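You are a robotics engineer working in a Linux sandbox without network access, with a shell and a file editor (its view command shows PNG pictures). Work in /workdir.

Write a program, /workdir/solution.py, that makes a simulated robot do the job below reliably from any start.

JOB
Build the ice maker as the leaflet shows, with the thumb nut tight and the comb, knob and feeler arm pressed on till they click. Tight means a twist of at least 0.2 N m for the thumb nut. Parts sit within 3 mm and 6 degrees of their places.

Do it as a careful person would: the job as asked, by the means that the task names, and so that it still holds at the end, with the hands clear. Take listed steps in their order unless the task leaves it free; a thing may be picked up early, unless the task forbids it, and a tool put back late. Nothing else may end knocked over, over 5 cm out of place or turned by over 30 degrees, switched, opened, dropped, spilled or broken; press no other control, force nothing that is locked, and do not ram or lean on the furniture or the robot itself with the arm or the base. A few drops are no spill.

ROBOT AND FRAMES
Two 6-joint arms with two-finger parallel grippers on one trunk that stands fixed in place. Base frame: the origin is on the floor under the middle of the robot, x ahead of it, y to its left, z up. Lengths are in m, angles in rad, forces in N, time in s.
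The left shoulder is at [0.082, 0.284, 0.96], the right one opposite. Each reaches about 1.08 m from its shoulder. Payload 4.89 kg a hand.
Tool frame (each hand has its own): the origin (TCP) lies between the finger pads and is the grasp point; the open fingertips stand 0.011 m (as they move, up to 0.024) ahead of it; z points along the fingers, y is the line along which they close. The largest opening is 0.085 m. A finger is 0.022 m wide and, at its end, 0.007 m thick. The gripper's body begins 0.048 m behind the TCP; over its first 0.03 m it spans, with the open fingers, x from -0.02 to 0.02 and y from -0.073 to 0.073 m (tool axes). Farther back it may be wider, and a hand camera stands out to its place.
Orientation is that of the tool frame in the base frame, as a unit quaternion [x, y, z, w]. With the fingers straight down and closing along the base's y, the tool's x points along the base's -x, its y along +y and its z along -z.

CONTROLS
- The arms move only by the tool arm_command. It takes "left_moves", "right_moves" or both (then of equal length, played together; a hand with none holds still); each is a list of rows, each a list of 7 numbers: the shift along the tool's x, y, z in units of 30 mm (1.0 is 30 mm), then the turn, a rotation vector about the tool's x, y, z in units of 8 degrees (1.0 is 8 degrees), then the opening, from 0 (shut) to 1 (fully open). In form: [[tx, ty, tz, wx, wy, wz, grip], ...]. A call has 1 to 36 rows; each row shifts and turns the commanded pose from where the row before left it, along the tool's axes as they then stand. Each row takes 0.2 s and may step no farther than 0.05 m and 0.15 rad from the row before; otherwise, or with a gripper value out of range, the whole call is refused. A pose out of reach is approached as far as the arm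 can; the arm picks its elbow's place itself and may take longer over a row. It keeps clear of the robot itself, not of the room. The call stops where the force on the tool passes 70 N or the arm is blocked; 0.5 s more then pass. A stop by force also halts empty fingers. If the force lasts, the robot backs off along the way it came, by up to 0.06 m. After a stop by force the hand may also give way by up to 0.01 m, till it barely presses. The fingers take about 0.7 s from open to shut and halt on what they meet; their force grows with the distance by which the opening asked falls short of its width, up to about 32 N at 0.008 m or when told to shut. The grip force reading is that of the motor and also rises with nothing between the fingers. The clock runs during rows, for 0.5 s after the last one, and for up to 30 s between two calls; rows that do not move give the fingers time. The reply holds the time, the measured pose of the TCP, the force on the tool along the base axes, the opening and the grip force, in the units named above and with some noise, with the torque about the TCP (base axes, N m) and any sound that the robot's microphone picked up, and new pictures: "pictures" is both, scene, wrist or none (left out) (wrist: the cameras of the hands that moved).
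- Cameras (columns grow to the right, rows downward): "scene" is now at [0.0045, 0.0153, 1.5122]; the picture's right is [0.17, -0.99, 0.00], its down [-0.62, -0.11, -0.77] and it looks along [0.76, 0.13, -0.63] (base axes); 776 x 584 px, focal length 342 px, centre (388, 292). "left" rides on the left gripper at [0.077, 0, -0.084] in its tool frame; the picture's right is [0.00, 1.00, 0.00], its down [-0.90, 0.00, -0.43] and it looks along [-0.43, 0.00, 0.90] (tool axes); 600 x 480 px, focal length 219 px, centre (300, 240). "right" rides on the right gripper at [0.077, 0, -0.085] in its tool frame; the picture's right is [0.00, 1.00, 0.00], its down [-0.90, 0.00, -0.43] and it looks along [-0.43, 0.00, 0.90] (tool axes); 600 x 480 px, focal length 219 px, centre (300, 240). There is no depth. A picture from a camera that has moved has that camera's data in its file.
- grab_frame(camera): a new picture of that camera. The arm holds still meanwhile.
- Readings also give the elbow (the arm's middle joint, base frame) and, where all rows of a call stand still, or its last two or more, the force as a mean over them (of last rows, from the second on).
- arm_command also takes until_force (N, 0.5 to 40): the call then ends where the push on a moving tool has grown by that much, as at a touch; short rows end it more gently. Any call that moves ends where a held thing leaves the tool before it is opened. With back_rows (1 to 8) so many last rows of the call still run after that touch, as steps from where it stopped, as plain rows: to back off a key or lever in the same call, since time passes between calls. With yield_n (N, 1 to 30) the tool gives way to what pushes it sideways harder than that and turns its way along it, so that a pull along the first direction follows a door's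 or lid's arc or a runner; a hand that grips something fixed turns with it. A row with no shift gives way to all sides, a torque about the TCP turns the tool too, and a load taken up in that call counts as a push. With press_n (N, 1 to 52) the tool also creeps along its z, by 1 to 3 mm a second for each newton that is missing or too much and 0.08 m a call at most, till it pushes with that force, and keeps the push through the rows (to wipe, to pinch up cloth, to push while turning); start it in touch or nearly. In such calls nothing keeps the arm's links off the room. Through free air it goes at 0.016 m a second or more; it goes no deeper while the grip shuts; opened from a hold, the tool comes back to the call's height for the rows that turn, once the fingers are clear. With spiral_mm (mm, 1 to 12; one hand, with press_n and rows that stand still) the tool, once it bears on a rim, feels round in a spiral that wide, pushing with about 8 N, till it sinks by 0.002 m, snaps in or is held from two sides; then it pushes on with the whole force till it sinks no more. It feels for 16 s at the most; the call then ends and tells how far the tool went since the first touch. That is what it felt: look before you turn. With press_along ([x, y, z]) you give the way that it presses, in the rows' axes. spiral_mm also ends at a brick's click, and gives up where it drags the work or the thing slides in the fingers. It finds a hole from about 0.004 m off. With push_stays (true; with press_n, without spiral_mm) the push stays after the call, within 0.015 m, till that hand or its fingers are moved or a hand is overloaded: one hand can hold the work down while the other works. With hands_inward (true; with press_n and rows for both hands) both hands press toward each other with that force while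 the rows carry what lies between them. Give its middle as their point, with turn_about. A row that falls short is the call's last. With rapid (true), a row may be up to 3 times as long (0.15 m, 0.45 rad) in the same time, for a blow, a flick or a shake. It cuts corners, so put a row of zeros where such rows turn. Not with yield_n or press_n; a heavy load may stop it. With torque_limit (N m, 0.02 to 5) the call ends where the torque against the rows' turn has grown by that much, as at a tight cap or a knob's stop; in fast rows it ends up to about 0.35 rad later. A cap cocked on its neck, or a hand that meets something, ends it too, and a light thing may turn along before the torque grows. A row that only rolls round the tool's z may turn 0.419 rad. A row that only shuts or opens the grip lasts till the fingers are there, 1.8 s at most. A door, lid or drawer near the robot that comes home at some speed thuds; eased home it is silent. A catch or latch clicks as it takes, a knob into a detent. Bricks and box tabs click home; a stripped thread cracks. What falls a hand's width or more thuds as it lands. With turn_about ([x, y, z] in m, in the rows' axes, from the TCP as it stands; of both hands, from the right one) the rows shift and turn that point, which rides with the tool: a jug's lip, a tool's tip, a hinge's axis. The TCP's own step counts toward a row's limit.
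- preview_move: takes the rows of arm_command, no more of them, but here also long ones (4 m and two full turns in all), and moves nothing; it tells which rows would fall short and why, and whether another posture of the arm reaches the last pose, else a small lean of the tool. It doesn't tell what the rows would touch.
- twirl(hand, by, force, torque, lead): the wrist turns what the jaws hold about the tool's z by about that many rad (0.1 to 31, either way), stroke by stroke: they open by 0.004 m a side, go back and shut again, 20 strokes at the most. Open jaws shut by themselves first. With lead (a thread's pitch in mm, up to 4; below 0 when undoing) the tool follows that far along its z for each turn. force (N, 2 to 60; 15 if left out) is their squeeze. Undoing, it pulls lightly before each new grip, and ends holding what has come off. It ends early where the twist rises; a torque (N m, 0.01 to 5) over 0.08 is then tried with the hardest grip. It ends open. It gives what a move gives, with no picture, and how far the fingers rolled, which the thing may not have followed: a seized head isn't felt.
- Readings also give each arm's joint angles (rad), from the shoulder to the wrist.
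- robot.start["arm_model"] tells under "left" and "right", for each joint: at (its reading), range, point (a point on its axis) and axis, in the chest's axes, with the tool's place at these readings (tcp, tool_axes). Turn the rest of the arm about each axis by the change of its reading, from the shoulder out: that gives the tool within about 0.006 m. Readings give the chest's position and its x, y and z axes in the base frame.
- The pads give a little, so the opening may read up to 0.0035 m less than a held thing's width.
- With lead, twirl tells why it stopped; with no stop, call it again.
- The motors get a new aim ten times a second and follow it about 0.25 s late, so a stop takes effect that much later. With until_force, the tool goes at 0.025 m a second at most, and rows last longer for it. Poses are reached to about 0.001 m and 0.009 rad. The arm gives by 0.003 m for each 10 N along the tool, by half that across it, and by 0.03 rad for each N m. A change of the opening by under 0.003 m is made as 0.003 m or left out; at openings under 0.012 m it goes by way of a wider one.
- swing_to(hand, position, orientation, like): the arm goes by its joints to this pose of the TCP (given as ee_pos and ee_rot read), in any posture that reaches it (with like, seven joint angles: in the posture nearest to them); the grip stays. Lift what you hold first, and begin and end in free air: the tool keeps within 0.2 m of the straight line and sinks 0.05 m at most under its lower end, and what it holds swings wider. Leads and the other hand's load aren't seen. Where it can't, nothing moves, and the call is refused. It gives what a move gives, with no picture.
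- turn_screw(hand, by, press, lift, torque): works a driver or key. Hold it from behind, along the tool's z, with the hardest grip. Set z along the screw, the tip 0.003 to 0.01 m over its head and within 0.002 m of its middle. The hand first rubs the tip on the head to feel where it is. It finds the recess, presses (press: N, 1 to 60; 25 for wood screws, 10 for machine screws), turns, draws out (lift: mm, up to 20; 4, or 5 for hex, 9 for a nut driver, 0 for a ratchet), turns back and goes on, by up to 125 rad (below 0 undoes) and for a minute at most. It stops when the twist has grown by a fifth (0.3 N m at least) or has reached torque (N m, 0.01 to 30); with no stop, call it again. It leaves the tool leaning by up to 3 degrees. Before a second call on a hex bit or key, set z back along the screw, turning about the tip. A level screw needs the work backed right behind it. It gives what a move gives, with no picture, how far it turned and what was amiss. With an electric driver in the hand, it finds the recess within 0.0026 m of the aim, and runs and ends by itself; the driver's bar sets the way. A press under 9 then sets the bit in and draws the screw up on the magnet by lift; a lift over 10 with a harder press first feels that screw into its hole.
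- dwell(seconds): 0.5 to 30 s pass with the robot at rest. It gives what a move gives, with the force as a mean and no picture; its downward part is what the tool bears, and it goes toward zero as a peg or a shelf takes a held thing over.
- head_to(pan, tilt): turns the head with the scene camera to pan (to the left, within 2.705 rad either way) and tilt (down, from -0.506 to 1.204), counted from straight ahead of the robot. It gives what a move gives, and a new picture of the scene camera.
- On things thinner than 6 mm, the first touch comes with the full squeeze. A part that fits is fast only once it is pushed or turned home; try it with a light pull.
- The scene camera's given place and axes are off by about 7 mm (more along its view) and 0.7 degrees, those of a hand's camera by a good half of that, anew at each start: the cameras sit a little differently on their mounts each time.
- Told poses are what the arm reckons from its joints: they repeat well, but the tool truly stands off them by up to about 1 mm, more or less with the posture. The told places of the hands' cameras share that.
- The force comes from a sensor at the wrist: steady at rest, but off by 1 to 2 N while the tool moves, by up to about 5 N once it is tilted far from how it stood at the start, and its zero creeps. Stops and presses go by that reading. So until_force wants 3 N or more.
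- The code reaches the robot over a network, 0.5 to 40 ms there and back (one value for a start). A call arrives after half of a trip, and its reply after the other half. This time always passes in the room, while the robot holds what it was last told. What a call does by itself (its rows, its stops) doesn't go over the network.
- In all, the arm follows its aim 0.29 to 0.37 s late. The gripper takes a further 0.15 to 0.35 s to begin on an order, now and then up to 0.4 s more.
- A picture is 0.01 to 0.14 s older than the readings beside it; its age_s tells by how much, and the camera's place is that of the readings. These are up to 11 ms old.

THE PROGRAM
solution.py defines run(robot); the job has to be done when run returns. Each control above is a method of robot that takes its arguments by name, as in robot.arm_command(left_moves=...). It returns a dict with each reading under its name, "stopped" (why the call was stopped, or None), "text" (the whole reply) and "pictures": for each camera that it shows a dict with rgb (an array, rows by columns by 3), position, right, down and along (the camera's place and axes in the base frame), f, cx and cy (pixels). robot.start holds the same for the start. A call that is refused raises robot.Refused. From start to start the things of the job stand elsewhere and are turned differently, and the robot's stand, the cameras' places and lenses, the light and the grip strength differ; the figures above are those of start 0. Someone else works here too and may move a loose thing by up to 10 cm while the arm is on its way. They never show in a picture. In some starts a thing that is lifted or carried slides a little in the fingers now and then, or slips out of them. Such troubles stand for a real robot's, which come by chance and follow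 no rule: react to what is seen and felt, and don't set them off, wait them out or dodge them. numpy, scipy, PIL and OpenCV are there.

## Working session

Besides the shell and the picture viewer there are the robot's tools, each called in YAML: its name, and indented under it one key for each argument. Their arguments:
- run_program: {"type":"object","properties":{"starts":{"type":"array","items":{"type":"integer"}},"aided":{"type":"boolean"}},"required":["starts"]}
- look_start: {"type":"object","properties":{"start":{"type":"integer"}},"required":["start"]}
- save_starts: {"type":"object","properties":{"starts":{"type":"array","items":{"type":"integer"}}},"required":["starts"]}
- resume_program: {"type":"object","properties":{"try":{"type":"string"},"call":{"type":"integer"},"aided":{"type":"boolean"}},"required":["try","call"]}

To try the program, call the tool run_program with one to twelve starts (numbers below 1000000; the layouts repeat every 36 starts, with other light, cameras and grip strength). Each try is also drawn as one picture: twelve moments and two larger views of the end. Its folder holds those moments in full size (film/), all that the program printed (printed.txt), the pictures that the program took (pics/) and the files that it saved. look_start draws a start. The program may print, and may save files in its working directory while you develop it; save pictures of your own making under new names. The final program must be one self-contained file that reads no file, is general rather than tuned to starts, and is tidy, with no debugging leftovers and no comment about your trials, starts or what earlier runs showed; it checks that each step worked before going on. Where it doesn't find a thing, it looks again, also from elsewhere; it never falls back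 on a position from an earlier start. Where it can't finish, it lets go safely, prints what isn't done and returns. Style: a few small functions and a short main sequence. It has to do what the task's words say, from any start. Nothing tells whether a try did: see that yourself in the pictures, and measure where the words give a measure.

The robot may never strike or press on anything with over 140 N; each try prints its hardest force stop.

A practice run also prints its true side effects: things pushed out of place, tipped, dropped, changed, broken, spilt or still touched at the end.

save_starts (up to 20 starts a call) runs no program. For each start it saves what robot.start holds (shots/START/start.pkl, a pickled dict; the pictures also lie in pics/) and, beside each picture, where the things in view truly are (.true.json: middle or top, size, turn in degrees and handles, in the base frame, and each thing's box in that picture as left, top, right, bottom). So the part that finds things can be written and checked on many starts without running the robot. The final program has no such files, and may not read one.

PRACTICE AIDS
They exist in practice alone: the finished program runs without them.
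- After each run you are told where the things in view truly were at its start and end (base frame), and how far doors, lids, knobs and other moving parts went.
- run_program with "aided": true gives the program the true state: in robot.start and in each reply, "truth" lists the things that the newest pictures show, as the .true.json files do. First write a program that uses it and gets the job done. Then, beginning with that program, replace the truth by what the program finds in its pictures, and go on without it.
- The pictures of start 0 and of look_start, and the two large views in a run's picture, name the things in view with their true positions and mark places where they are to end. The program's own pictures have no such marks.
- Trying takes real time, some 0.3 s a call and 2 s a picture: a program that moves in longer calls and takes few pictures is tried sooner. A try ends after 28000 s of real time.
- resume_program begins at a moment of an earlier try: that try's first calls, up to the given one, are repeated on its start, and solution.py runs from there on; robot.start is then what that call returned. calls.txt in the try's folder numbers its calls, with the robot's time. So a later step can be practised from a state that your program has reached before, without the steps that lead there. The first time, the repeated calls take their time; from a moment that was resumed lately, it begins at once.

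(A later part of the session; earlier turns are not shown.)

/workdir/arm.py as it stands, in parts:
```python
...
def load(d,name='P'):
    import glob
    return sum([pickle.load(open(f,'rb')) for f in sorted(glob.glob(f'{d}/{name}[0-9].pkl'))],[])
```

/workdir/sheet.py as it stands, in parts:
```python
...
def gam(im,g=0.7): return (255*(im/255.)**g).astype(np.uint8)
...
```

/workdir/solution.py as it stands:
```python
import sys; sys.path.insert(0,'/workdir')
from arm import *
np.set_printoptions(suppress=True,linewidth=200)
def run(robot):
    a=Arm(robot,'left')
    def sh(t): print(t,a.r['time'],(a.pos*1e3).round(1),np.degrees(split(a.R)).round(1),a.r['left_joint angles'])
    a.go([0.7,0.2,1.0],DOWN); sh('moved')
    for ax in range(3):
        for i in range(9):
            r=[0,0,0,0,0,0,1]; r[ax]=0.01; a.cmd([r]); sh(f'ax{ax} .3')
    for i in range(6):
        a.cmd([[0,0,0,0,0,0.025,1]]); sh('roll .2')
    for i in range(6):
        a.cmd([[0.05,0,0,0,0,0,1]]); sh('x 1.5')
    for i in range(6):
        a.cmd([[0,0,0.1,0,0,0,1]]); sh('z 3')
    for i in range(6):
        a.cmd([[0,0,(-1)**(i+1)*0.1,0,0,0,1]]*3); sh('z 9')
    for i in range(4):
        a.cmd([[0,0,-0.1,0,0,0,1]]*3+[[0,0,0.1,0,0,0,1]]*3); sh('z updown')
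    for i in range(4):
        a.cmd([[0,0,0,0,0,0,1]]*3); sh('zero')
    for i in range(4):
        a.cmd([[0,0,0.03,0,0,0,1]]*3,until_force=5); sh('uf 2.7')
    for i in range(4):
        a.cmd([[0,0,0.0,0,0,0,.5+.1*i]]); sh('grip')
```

View /workdir/start0/pics/000_scene.png

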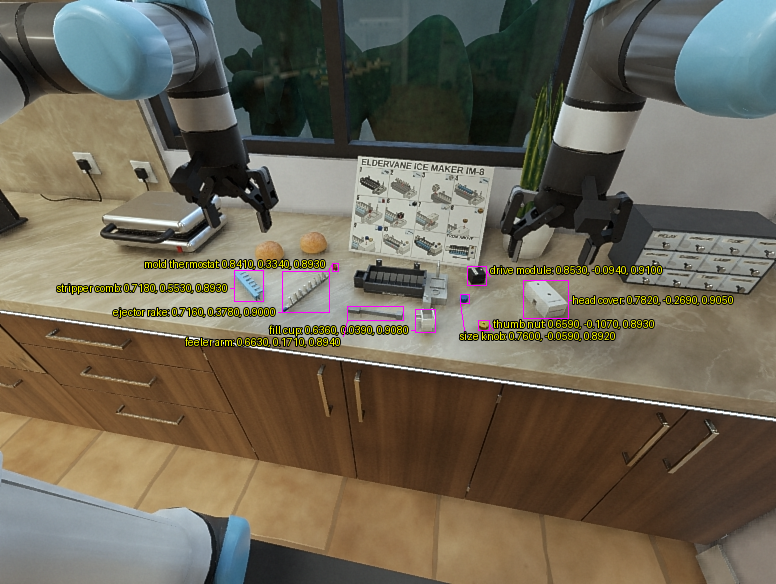

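View /workdir/v/l6.png

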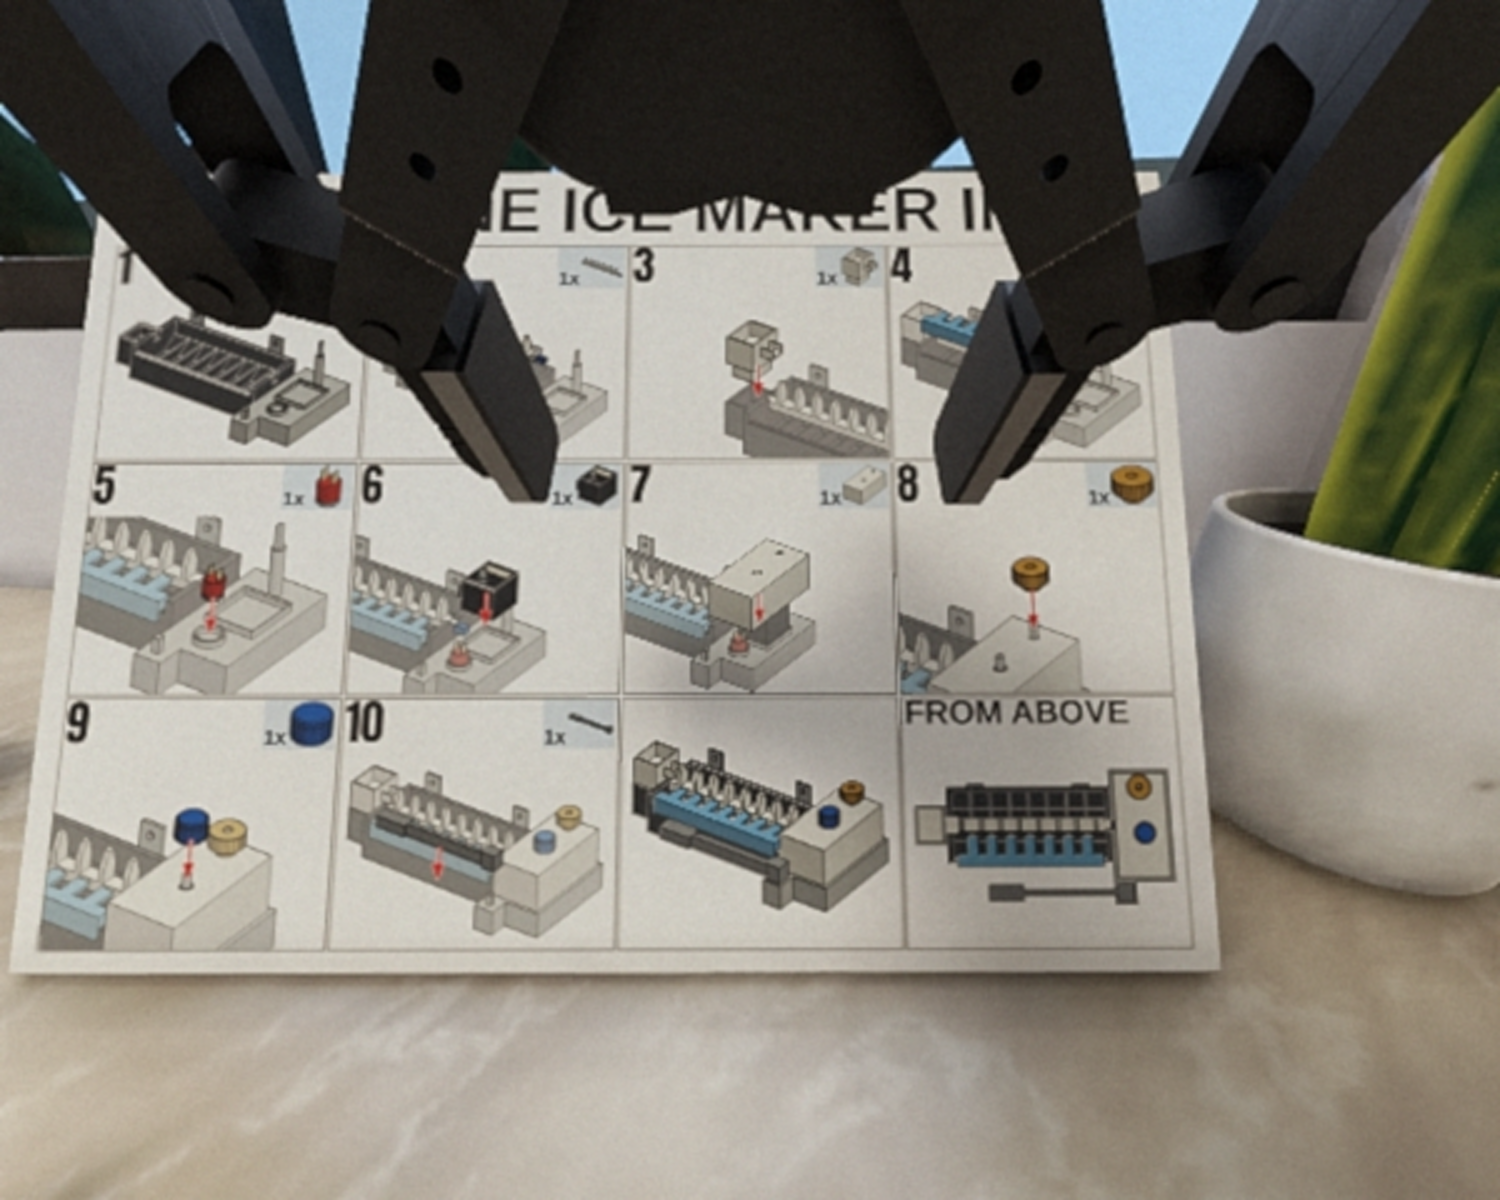

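```bash
cd /workdir && ls v runs runs/* | head -120 && head -60 layouts.txt
```

```text
runs:
002_start1
004_start2
005_start0
006_start0
007_start0
008_start0

runs/002_start1:
pics

runs/004_start2:
P.pkl
calls.txt
film.png
printed.txt
solution.py

runs/005_start0:
calls.txt
film.png
printed.txt
solution.py

runs/006_start0:
calls.txt
film
film.png
pics
printed.txt
solution.py

runs/007_start0:
P0.pkl
P1.pkl
P2.pkl
calls.txt
film
film.png
pics
printed.txt
solution.py

runs/008_start0:
calls.txt
film
film.png
pics
printed.txt
solution.py

v:
a.jpg
a.png
all0.jpg
all1.jpg
drive_module.jpg
ejector_rake.jpg
f_comb.jpg
f_cover.jpg
f_cup.jpg
f_feeler.jpg
f_knob.jpg
f_module.jpg
f_mold.jpg
f_nut.jpg
f_rake.jpg
f_thermo.jpg
feeler_arm.jpg
fill_cup.jpg
head_cover.jpg
l11.png
l2.png
l3.png
l6.png
l7.png
l9.png
mold_end.jpg
mold_head.jpg
mold_mid.jpg
mold_thermostat.jpg
s1.jpg
s2.jpg
s3.jpg
size_knob.jpg
stripper_comb.jpg
thumb_nut.jpg
0 [0.168, 0.686] [342, 219, 219] 9
    drive module     [0.853, -0.094, 0.91] [0.045, 0.04, 0.051] 21.0 0 [0.885, 0.936]
    ejector rake     [0.716, 0.378, 0.9] [0.183, 0.012, 0.031] 158.0 0 [0.885, 0.916]
    feeler arm       [0.663, 0.171, 0.894] [0.148, 0.016, 0.018] -92.0 0 [0.885, 0.903]
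    fill cup         [0.636, 0.039, 0.908] [0.044, 0.038, 0.046] 102.0 0 [0.885, 0.931]
    head cover       [0.782, -0.269, 0.905] [0.054, 0.104, 0.04] -66.0 0 [0.885, 0.925]
    mold thermostat  [0.841, 0.334, 0.893] [0.016, 0.016, 0.016] 44.0 0 [0.885, 0.901]
    size knob        [0.76, -0.059, 0.892] [0.022, 0.022, 0.015] -51.0 0 [0.885, 0.9]
    stripper comb    [0.718, 0.553, 0.893] [0.15, 0.03, 0.017] -129.0 0 [0.885, 0.902]
    thumb nut        [0.659, -0.107, 0.893] [0.025, 0.024, 0.017] 66.0 0 [0.885, 0.902]
1 [-0.119, 0.716] [374, 219, 219] 9
    drive module     [0.809, -0.301, 0.91] [0.045, 0.04, 0.051] -135.0 0 [0.885, 0.936]
    ejector rake     [0.716, 0.147, 0.9] [0.183, 0.012, 0.031] -51.0 0 [0.885, 0.916]
    feeler arm       [0.754, -0.137, 0.894] [0.148, 0.016, 0.018] 109.0 0 [0.885, 0.903]
    fill cup         [0.833, 0.13, 0.908] [0.044, 0.038, 0.046] -26.0 0 [0.885, 0.931]
    head cover       [0.857, -0.446, 0.905] [0.054, 0.104, 0.04] -111.0 0 [0.885, 0.925]
    mold thermostat  [0.803, 0.245, 0.893] [0.016, 0.016, 0.016] -174.0 0 [0.885, 0.901]
    size knob        [0.746, 0.013, 0.892] [0.022, 0.022, 0.015] 99.0 0 [0.885, 0.9]
    stripper comb    [0.934, 0.179, 0.893] [0.15, 0.03, 0.017] 77.0 0 [0.885, 0.902]
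    thumb nut        [0.924, -0.303, 0.893] [0.025, 0.024, 0.017] 63.0 0 [0.885, 0.902]
2 [0.035, 0.695] [402, 219, 219] 10
    drive module     [0.802, -0.127, 0.91] [0.045, 0.04, 0.051] 71.0 0 [0.885, 0.936]
    ejector rake     [0.702, 0.383, 0.9] [0.183, 0.012, 0.031] 73.0 0 [0.885, 0.916]
    feeler arm       [0.688, 0.137, 0.894] [0.148, 0.016, 0.018] 129.0 0 [0.885, 0.903]
    fill cup         [0.837, 0.34, 0.908] [0.044, 0.038, 0.046] -156.0 0 [0.885, 0.931]
    head cover       [0.833, -0.272, 0.905] [0.054, 0.104, 0.04] -93.0 0 [0.885, 0.925]
    ice mold         [0.824, 0.07, 0.926] [0.264, 0.134, 0.083] -90.0 0 [0.885, 0.968]
    mold thermostat  [0.847, 0.266, 0.893] [0.016, 0.016, 0.016] 68.0 0 [0.885, 0.901]
    size knob        [0.69, -0.039, 0.892] [0.022, 0.022, 0.015] 54.0 0 [0.885, 0.9]
    stripper comb    [0.744, 0.253, 0.893] [0.15, 0.03, 0.017] 8.0 0 [0.885, 0.902]
    thumb nut        [0.885, -0.155, 0.893] [0.025, 0.024, 0.017] -64.0 0 [0.885, 0.902]
3 [0.049, 0.503] [329, 219, 219] 9
    drive module     [0.849, -0.172, 0.91] [0.045, 0.04, 0.051] -63.0 0 [0.885, 0.936]
    ejector rake     [0.719, 0.363, 0.9] [0.183, 0.012, 0.031] -87.0 0 [0.885, 0.916]
    feeler arm       [0.778, -0.023, 0.894] [0.148, 0.016, 0.018] 89.0 0 [0.885, 0.903]
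    fill cup         [0.72, 0.211, 0.908] [0.044, 0.038, 0.046] -45.0 0 [0.885, 0.931]
    head cover       [0.875, -0.275, 0.905] [0.054, 0.104, 0.04] -61.0 0 [0.885, 0.925]
    mold thermostat  [0.88, 0.27, 0.893] [0.016, 0.016, 0.016] 141.0 0 [0.885, 0.901]
    size knob        [0.777, -0.157, 0.892] [0.022, 0.022, 0.015] -8.0 0 [0.885, 0.9]
    stripper comb    [0.791, 0.441, 0.893] [0.15, 0.03, 0.017] -99.0 0 [0.885, 0.902]
    thumb nut        [0.874, -0.097, 0.893] [0.025, 0.024, 0.017] -71.0 0 [0.885, 0.902]
4 [0.075, 0.7] [352, 219, 219] 9
    drive module     [0.807, -0.201, 0.91] [0.045, 0.04, 0.051] 128.0 0 [0.885, 0.936]
    ejector rake     [0.667, 0.265, 0.9] [0.183, 0.012, 0.031] 105.0 0 [0.885, 0.916]
    feeler arm       [0.665, 0.076, 0.894] [0.148, 0.016, 0.018] -56.0 0 [0.885, 0.903]
    fill cup         [0.894, 0.243, 0.908] [0.044, 0.038, 0.046] 45.0 0 [0.885, 0.931]
    head cover       [0.839, -0.329, 0.905] [0.054, 0.104, 0.04] -74.0 0 [0.885, 0.925]
    mold thermostat  [0.833, 0.276, 0.893] [0.016, 0.016, 0.016] 53.0 0 [0.885, 0.901]
    size knob        [0.687, -0.06, 0.892] [0.022, 0.022, 0.015] -59.0 0 [0.885, 0.9]
    stripper comb    [0.704, 0.424, 0.893] [0.15, 0.03, 0.017] 13.0 0 [0.885, 0.902]
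    thumb nut        [0.675, -0.162, 0.893] [0.025, 0.024, 0.017] 159.0 0 [0.885, 0.902]
5 [-0.031, 0.499] [370, 219, 219] 9
    drive module     [0.736, -0.155, 0.91] [0.045, 0.04, 0.051] -177.0 0 [0.885, 0.936]
    ejector rake     [0.714, 0.387, 0.9] [0.183, 0.012, 0.031] -97.0 0 [0.885, 0.916]
    feeler arm       [0.856, -0.167, 0.894] [0.148, 0.016, 0.018] 172.0 0 [0.885, 0.903]
    fill cup         [0.761, 0.245, 0.908] [0.044, 0.038, 0.046] -93.0 0 [0.885, 0.931]
    head cover       [0.788, -0.314, 0.905] [0.054, 0.104, 0.04] -69.0 0 [0.885, 0.925]
    mold thermostat  [0.81, 0.335, 0.893] [0.016, 0.016, 0.016] 124.0 0 [0.885, 0.901]
    size knob        [0.906, -0.111, 0.892] [0.022, 0.022, 0.015] 179.0 0 [0.885, 0.9]
    stripper comb    [0.827, 0.529, 0.893] [0.15, 0.03, 0.017] -87.0 0 [0.885, 0.902]
```

View /workdir/v/f_mold.jpg

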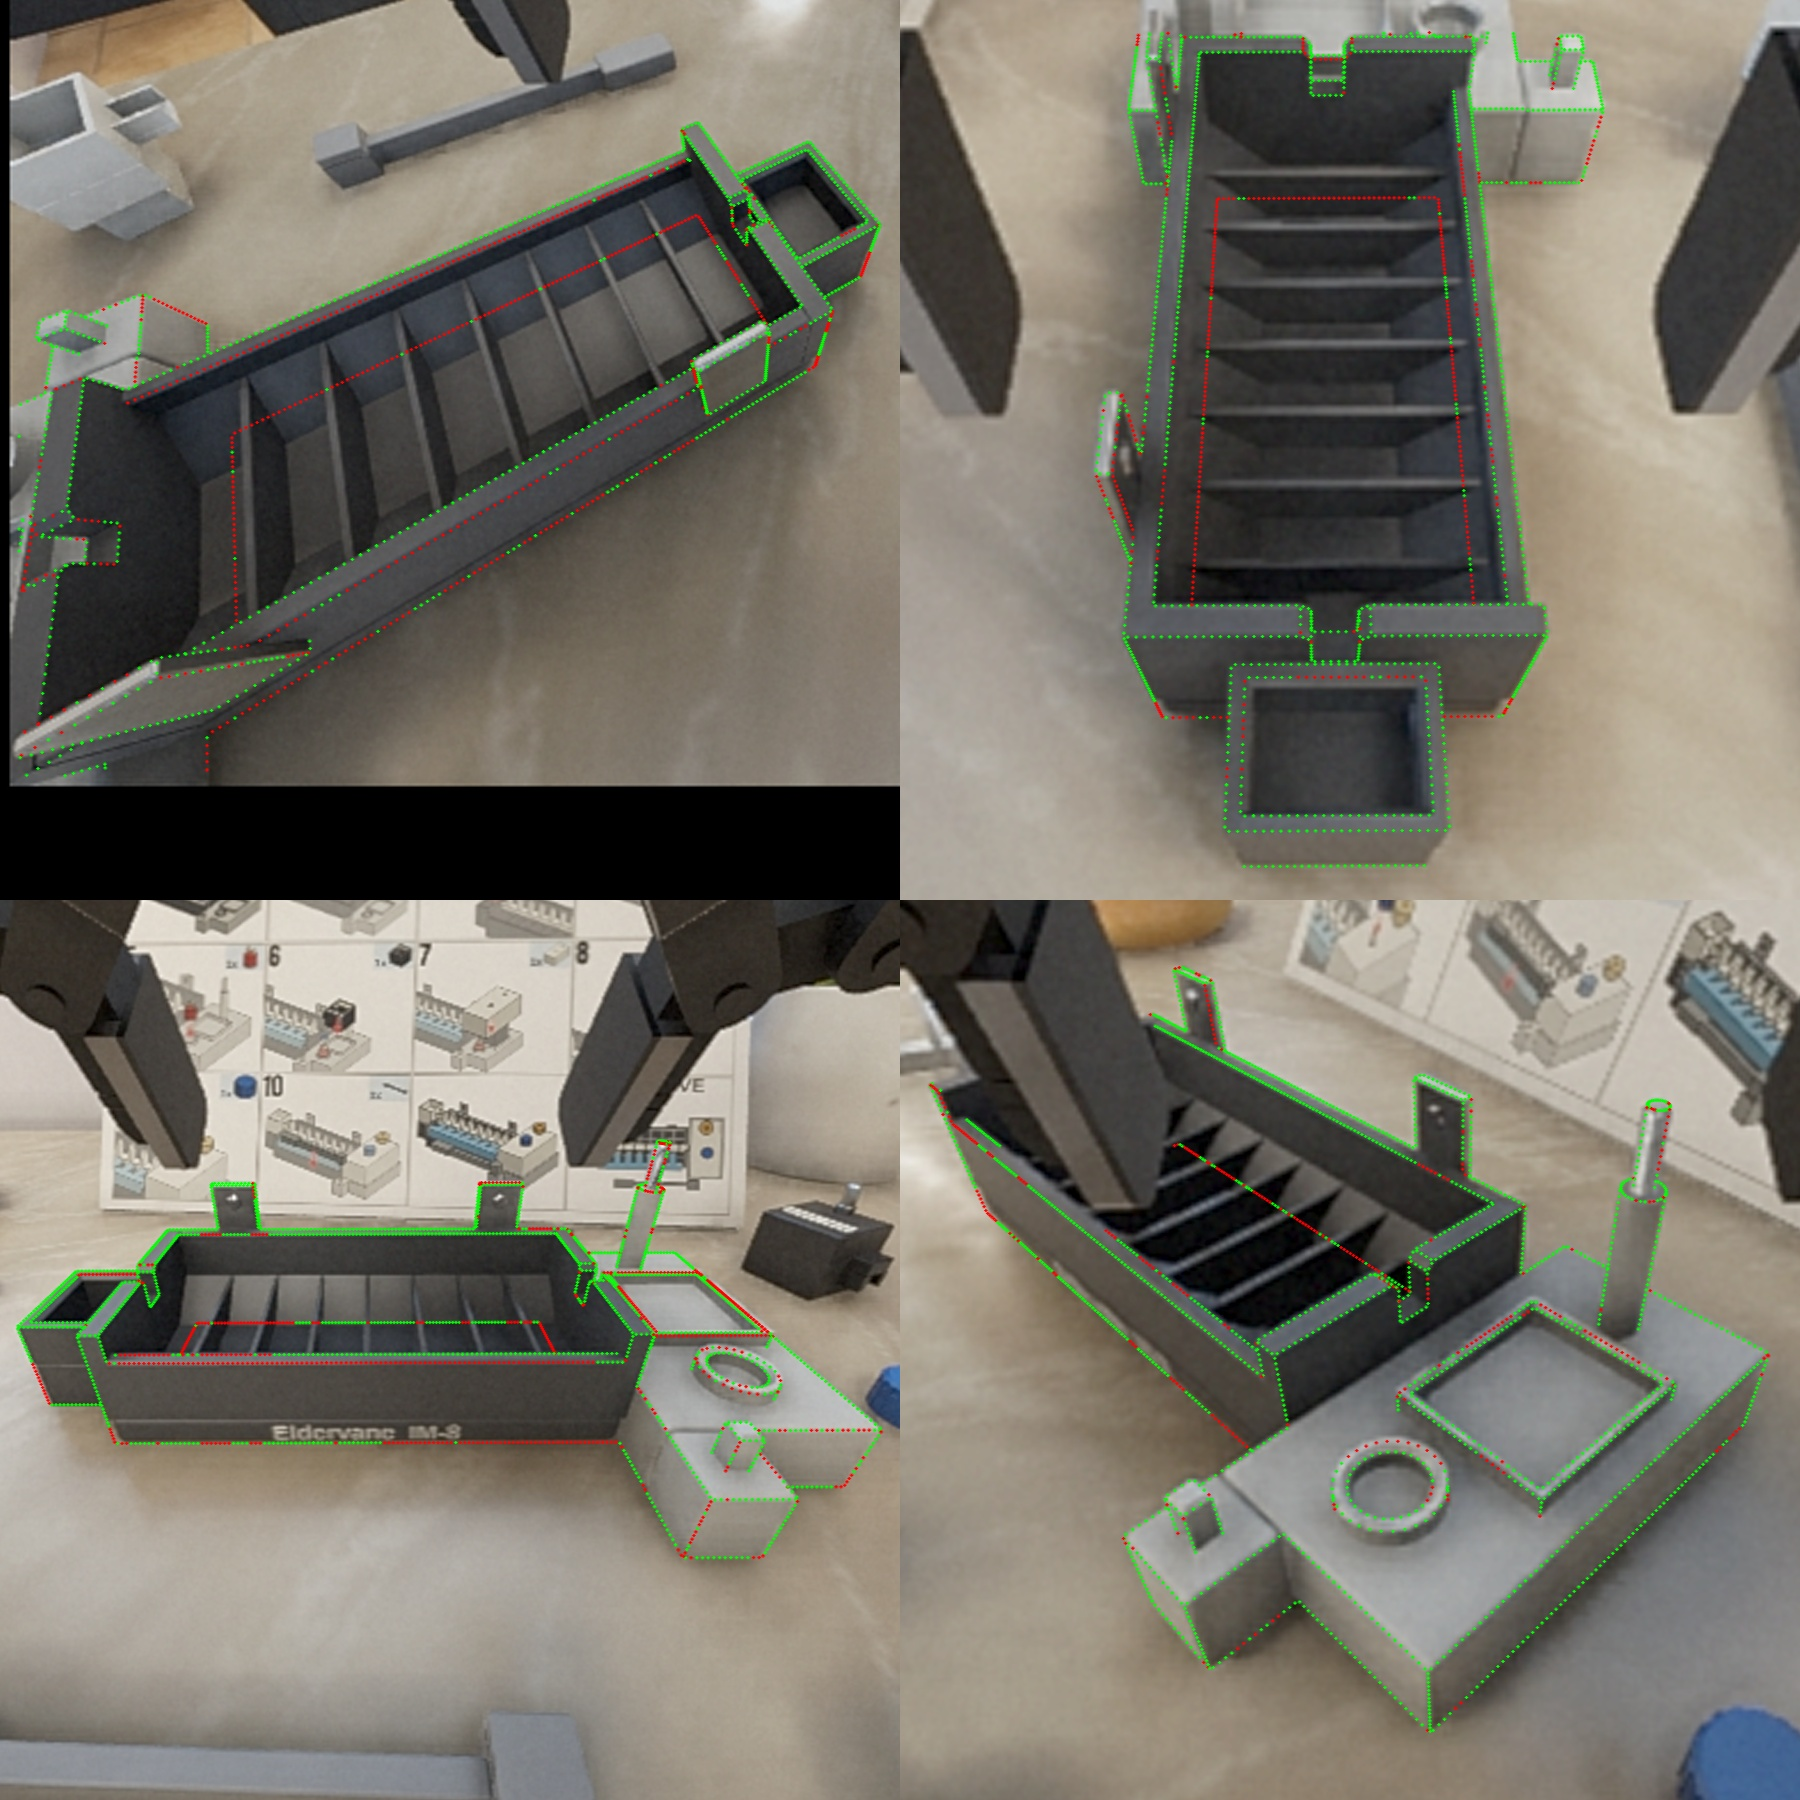

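```bash
cd /workdir && python3 -c "
import cv2,numpy as np
ims=[cv2.resize(cv2.imread('v/f_%s.jpg'%n),(750,500)) for n in ['cup','rake','comb','feeler','module','cover','nut','thermo']]
cv2.imwrite('v/a.jpg',np.vstack([np.hstack(ims[i:i+2]) for i in (0,2,4,6)]))
"; cat runs/007_start0/solution.py; sed -n 1,5p runs/008_start0/calls.txt | cut -c1-300
```

```text
import sys; sys.path.insert(0,'/workdir')
from arm import *
def run(robot):
    P=[]
    T={t['name']:t for t in robot.start['truth']}
    def views(a,name,t,dist,zmin,vs):
        for yaw,pitch in vs:
            R=Rz(D(yaw))@Ry(-D(pitch))@DOWN
            d=dist
            while True:
                p=lookpose(t,d,R,D(5))
                if p[2]>zmin and (p+R@CAM)[2]>zmin+0.03: break
                d+=0.005
            m,roll,_=ik(a.side,p,R)
            if m<0.003 or abs(roll)>3.0: print('skip',name,yaw,pitch); continue
            a.go(p,R,settle=3); q=a.pic(); q['name']=name; q['target']=t; P.append(q)
    def up(a,t):
        a.go([a.pos[0]-0.03,a.pos[1],1.03]); a.go([min(t[0],0.75),t[1],1.03],DOWN)
    a=Arm(robot,'left'); b=Arm(robot,'right')
    V=[(150,10),(90,-20),(90,25),(45,20),(0,-20),(0,0),(0,35),(-45,20),(-90,-20),(-90,0),(-90,35),(-140,10)]
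    for nm,t in [('mold_end',[0.785,0.22,0.915]),('mold_mid',[0.785,0.13,0.915]),('mold_head',[0.77,0.02,0.91])]:
        views(a,nm,t,0.12,0.99,V); V=V[::-1]
    V=[(150,20),(100,0),(60,35),(0,-20),(0,35),(-50,0),(-90,35),(-150,20)]
    for n in ['fill cup','feeler arm','ejector rake','stripper comb','mold thermostat']:
        t=T[n]['centre']; up(a,t); views(a,n,t,0.11,0.955,V)
    up(a,[0.5,0.4])
    for n in ['thumb nut','size knob','drive module','head cover']:
        t=T[n]['centre']; up(b,t); views(b,n,t,0.11,0.99 if n in('size knob','drive module') else 0.955,V)
    up(b,[0.5,-0.4])
    save(P)
    R=Rz(D(90))@DOWN
    a.go([0.7845,0.09,1.02],R); a.go([0.7845,0.09,0.92],R,step=0.01,until_force=6); a.show('down')
    a.setgrip(0); a.show('grip'); a.update(robot.dwell(seconds=0.5)); a.show('dwell')
    a.go(a.pos+[0,0,0.01],step=0.002,until_force=20); a.show('lift'); a.update(robot.dwell(seconds=0.5)); a.show('dwell')
    a.go(a.pos+[-0.06,0,0.0],step=0.005,until_force=20); a.show('pull')
    a.go(a.pos+[0,0,-0.012],step=0.002,until_force=8); a.show('down')
    a.setgrip(0.085); a.go(a.pos+[0,0,0.08]); a.pic()
1 2.5 s arm_command
2 3.4 s arm_command
3 4.2 s arm_command
4 5.1 s arm_command
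5 6.0 s arm_command
```

View /workdir/v/a.jpg

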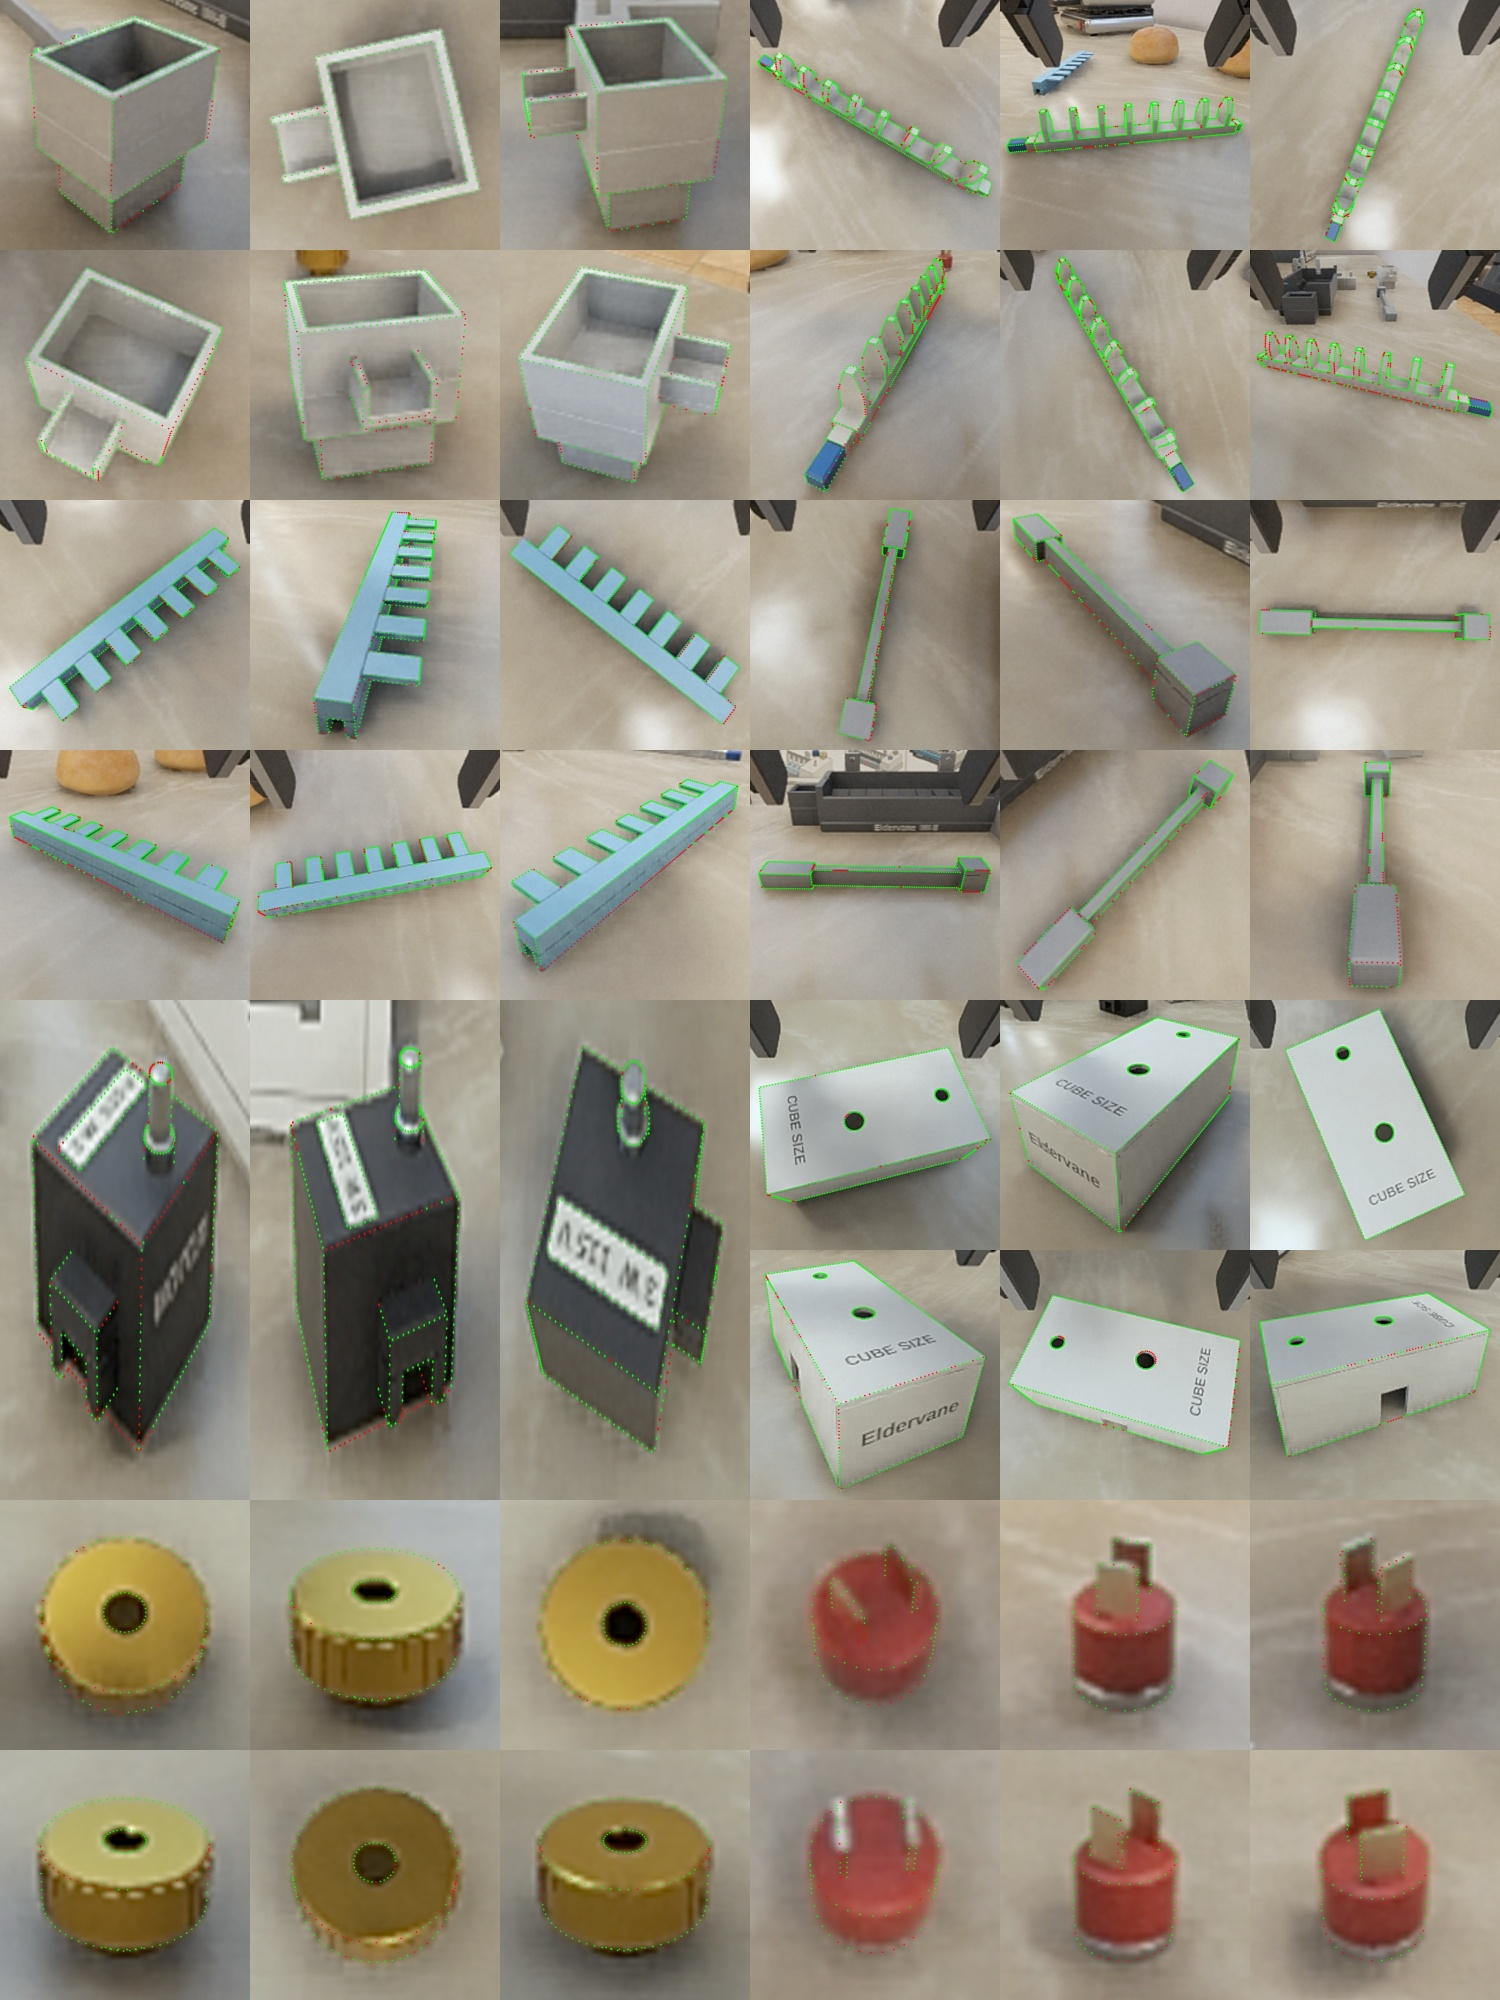

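```bash
cd /workdir && cat runs/008_start0/printed.txt | cut -c1-70 | head -75; python3 -c "
from arm import *
from sheet import *
P=load('data'); Q=[p for p in P if p['side']=='left']
im=np.percentile(np.stack([q['rgb'] for q in Q[-20:]]),60,axis=0).astype(np.uint8)
a=cv2.resize(gam(im[260:480,300:600,::-1],0.5),None,fx=5,fy=5,interpolation=cv2.INTER_CUBIC)
cv2.imwrite('v/a.jpg',a)
"
```

```text
moved 2.5 [ 700.1  199.2 1000.2] [ 0.1  0.1 -0. ] [0.133, 0.452, 0.0, 
ax0 .3 3.4 [ 700.4  199.7 1000.3] [0. 0. 0.] [0.133, 0.45, 0.0, 1.381,
ax0 .3 4.2 [ 700.4  199.7 1000.4] [0. 0. 0.] [0.133, 0.45, 0.0, 1.381,
ax0 .3 5.1 [ 699.5  199.5 1000.3] [0. 0. 0.] [0.133, 0.449, 0.0, 1.382
ax0 .3 6.0 [ 699.5  199.5 1000.4] [0. 0. 0.] [0.133, 0.449, 0.0, 1.382
ax0 .3 6.8 [ 699.5  199.5 1000.3] [0. 0. 0.] [0.133, 0.449, 0.0, 1.382
ax0 .3 7.7 [ 699.5  199.5 1000.3] [0. 0. 0.] [0.133, 0.449, 0.0, 1.382
ax0 .3 8.6 [ 698.5  199.2 1000.5] [0. 0. 0.] [0.133, 0.445, 0.0, 1.386
ax0 .3 9.4 [ 698.5  199.2 1000.4] [0. 0. 0.] [0.133, 0.445, 0.0, 1.386
ax0 .3 10.3 [ 698.5  199.2 1000.4] [0. 0. 0.] [0.133, 0.445, 0.0, 1.38
ax1 .3 11.2 [ 698.2  200.7 1000.1] [0. 0. 0.] [0.133, 0.445, 0.0, 1.38
ax1 .3 12.0 [ 698.2  200.7 1000.2] [0. 0. 0.] [0.133, 0.445, 0.0, 1.38
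ax1 .3 12.9 [ 698.2  200.7 1000.1] [0. 0. 0.] [0.133, 0.445, 0.0, 1.38
ax1 .3 13.8 [ 698.   201.2 1000.2] [0. 0. 0.] [0.131, 0.443, 0.0, 1.38
ax1 .3 14.6 [ 697.9  201.2 1000.2] [0. 0. 0.] [0.131, 0.443, 0.0, 1.38
ax1 .3 15.5 [ 697.9  201.2 1000.2] [0. 0. 0.] [0.131, 0.443, 0.0, 1.38
ax1 .3 16.4 [ 697.9  201.2 1000.2] [0. 0. 0.] [0.131, 0.443, 0.0, 1.38
ax1 .3 17.2 [ 697.9  202.3 1000.2] [0. 0. 0.] [0.129, 0.442, 0.0, 1.39
ax1 .3 18.1 [ 697.9  202.2 1000.2] [0. 0. 0.] [0.129, 0.442, 0.0, 1.39
ax2 .3 19.0 [ 697.9  202.3 1000.2] [0. 0. 0.] [0.129, 0.442, 0.0, 1.39
ax2 .3 19.8 [ 697.8  202.2 1000.2] [0. 0. 0.] [0.129, 0.442, 0.0, 1.39
ax2 .3 20.7 [697.8 202.  999.4] [0. 0. 0.] [0.129, 0.443, 0.0, 1.393, 
ax2 .3 21.6 [697.8 202.  999.4] [0. 0. 0.] [0.129, 0.443, 0.0, 1.393, 
ax2 .3 22.4 [697.8 202.  999.4] [0. 0. 0.] [0.129, 0.443, 0.0, 1.393, 
ax2 .3 23.3 [697.8 202.  999.4] [0. 0. 0.] [0.129, 0.443, 0.0, 1.393, 
ax2 .3 24.1 [698.  202.2 998.3] [0. 0. 0.] [0.129, 0.443, 0.0, 1.395, 
ax2 .3 25.0 [698.  202.2 998.3] [0. 0. 0.] [0.129, 0.443, 0.0, 1.395, 
ax2 .3 25.9 [698.  202.2 998.3] [0. 0. 0.] [0.129, 0.443, 0.0, 1.395, 
roll .2 26.8 [698.  202.2 998.3] [0. 0. 0.] [0.129, 0.443, 0.0, 1.395,
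roll .2 27.6 [698.  202.2 998.3] [ 0.   0.  -0.5] [0.129, 0.443, 0.0, 
roll .2 28.5 [698.  202.2 998.3] [ 0.   0.  -0.5] [0.129, 0.443, 0.0, 
roll .2 29.4 [698.  202.2 998.3] [ 0.  0. -1.] [0.129, 0.443, 0.0, 1.3
roll .2 30.2 [698.  202.2 998.3] [ 0.  0. -1.] [0.129, 0.443, 0.0, 1.3
roll .2 31.1 [698.  202.2 998.3] [ 0.  0. -1.] [0.129, 0.443, 0.0, 1.3
x 1.5 31.9 [696.1 201.8 998.4] [ 0.  0. -1.] [0.129, 0.44, 0.0, 1.4, 1
x 1.5 32.8 [694.9 202.8 998.3] [-0.  -0.1 -1. ] [0.129, 0.436, 0.0, 1.
x 1.5 33.7 [693.4 202.5 998.3] [-0.  -0.1 -1. ] [0.129, 0.433, 0.0, 1.
x 1.5 34.5 [692.2 202.4 998.2] [-0.  -0.1 -1. ] [0.131, 0.431, 0.0, 1.
x 1.5 35.4 [690.1 202.9 998.6] [-0.  -0.1 -1. ] [0.129, 0.426, 0.0, 1.
x 1.5 36.3 [688.9 202.7 998.3] [ 0.  0. -1.] [0.131, 0.424, 0.0, 1.424
z 3 37.1 [688.9 202.8 995.1] [ 0.  0. -1.] [0.131, 0.426, 0.0, 1.429, 
z 3 38.0 [688.7 202.5 991.9] [ 0.  0. -1.] [0.131, 0.428, 0.0, 1.435, 
z 3 38.9 [689.  202.6 988.6] [-0.  -0.1 -1. ] [0.131, 0.429, 0.0, 1.44
z 3 39.7 [688.7 202.7 986. ] [ 0.  0. -1.] [0.131, 0.431, 0.0, 1.445, 
z 3 40.6 [688.9 202.5 982.5] [ 0.  0. -1.] [0.131, 0.435, 0.0, 1.45, 1
z 3 41.5 [688.8 202.6 979.8] [ 0.  0. -1.] [0.131, 0.436, 0.0, 1.456, 
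z 9 42.7 [688.9 202.5 988.7] [-0.  -0.1 -1. ] [0.131, 0.429, 0.0, 1.44
z 9 44.0 [689.  202.6 979.9] [ 0.  0. -1.] [0.131, 0.436, 0.0, 1.454, 
z 9 45.3 [688.9 202.4 988.7] [-0.  -0.1 -1. ] [0.131, 0.429, 0.0, 1.44
z 9 46.5 [689.3 202.5 979.6] [ 0.  0. -1.] [0.131, 0.436, 0.0, 1.454, 
z 9 47.8 [689.  202.3 989. ] [-0.  -0.1 -1. ] [0.131, 0.429, 0.0, 1.44
z 9 49.1 [689.1 202.2 980. ] [ 0.  0. -1.] [0.131, 0.436, 0.0, 1.454, 
z updown 50.9 [689.1 202.2 979.7] [ 0.  0. -1.] [0.131, 0.436, 0.0, 1.
z updown 52.8 [689.  202.1 980.1] [ 0.  0. -1.] [0.131, 0.436, 0.0, 1.
z updown 54.7 [689.  202.  980.1] [ 0.  0. -1.] [0.131, 0.436, 0.0, 1.
z updown 56.5 [688.8 202.7 980.1] [ 0.  0. -1.] [0.131, 0.436, 0.0, 1.
zero 57.8 [688.8 202.7 980.3] [ 0.  0. -1.] [0.131, 0.436, 0.0, 1.454,
zero 59.1 [688.8 202.7 980.2] [ 0.  0. -1.] [0.129, 0.436, 0.0, 1.454,
zero 60.3 [688.8 202.7 980.2] [ 0.  0. -1.] [0.129, 0.436, 0.0, 1.454,
zero 61.6 [688.8 202.7 980.2] [ 0.  0. -1.] [0.131, 0.436, 0.0, 1.454,
uf 2.7 62.9 [688.8 202.8 977.1] [ 0.  0. -1.] [0.131, 0.438, 0.0, 1.45
uf 2.7 64.1 [688.8 202.8 974.4] [ 0.  0. -1.] [0.131, 0.44, 0.0, 1.464
uf 2.7 65.4 [688.8 202.7 972.1] [ 0.  0. -1.] [0.131, 0.442, 0.0, 1.46
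uf 2.7 66.7 [688.6 202.8 968.9] [ 0.  0. -1.] [0.131, 0.445, 0.0, 1.47
grip 68.8 [688.6 202.8 968.9] [ 0.  0. -1.] [0.131, 0.445, 0.0, 1.471,
grip 70.2 [688.6 202.8 968.9] [ 0.  0. -1.] [0.131, 0.445, 0.0, 1.471,
grip 71.5 [688.6 202.8 968.9] [ 0.  0. -1.] [0.131, 0.445, 0.0, 1.471,
grip 72.8 [688.6 202.8 968.9] [ 0.  0. -1.] [0.131, 0.445, 0.0, 1.471,
```

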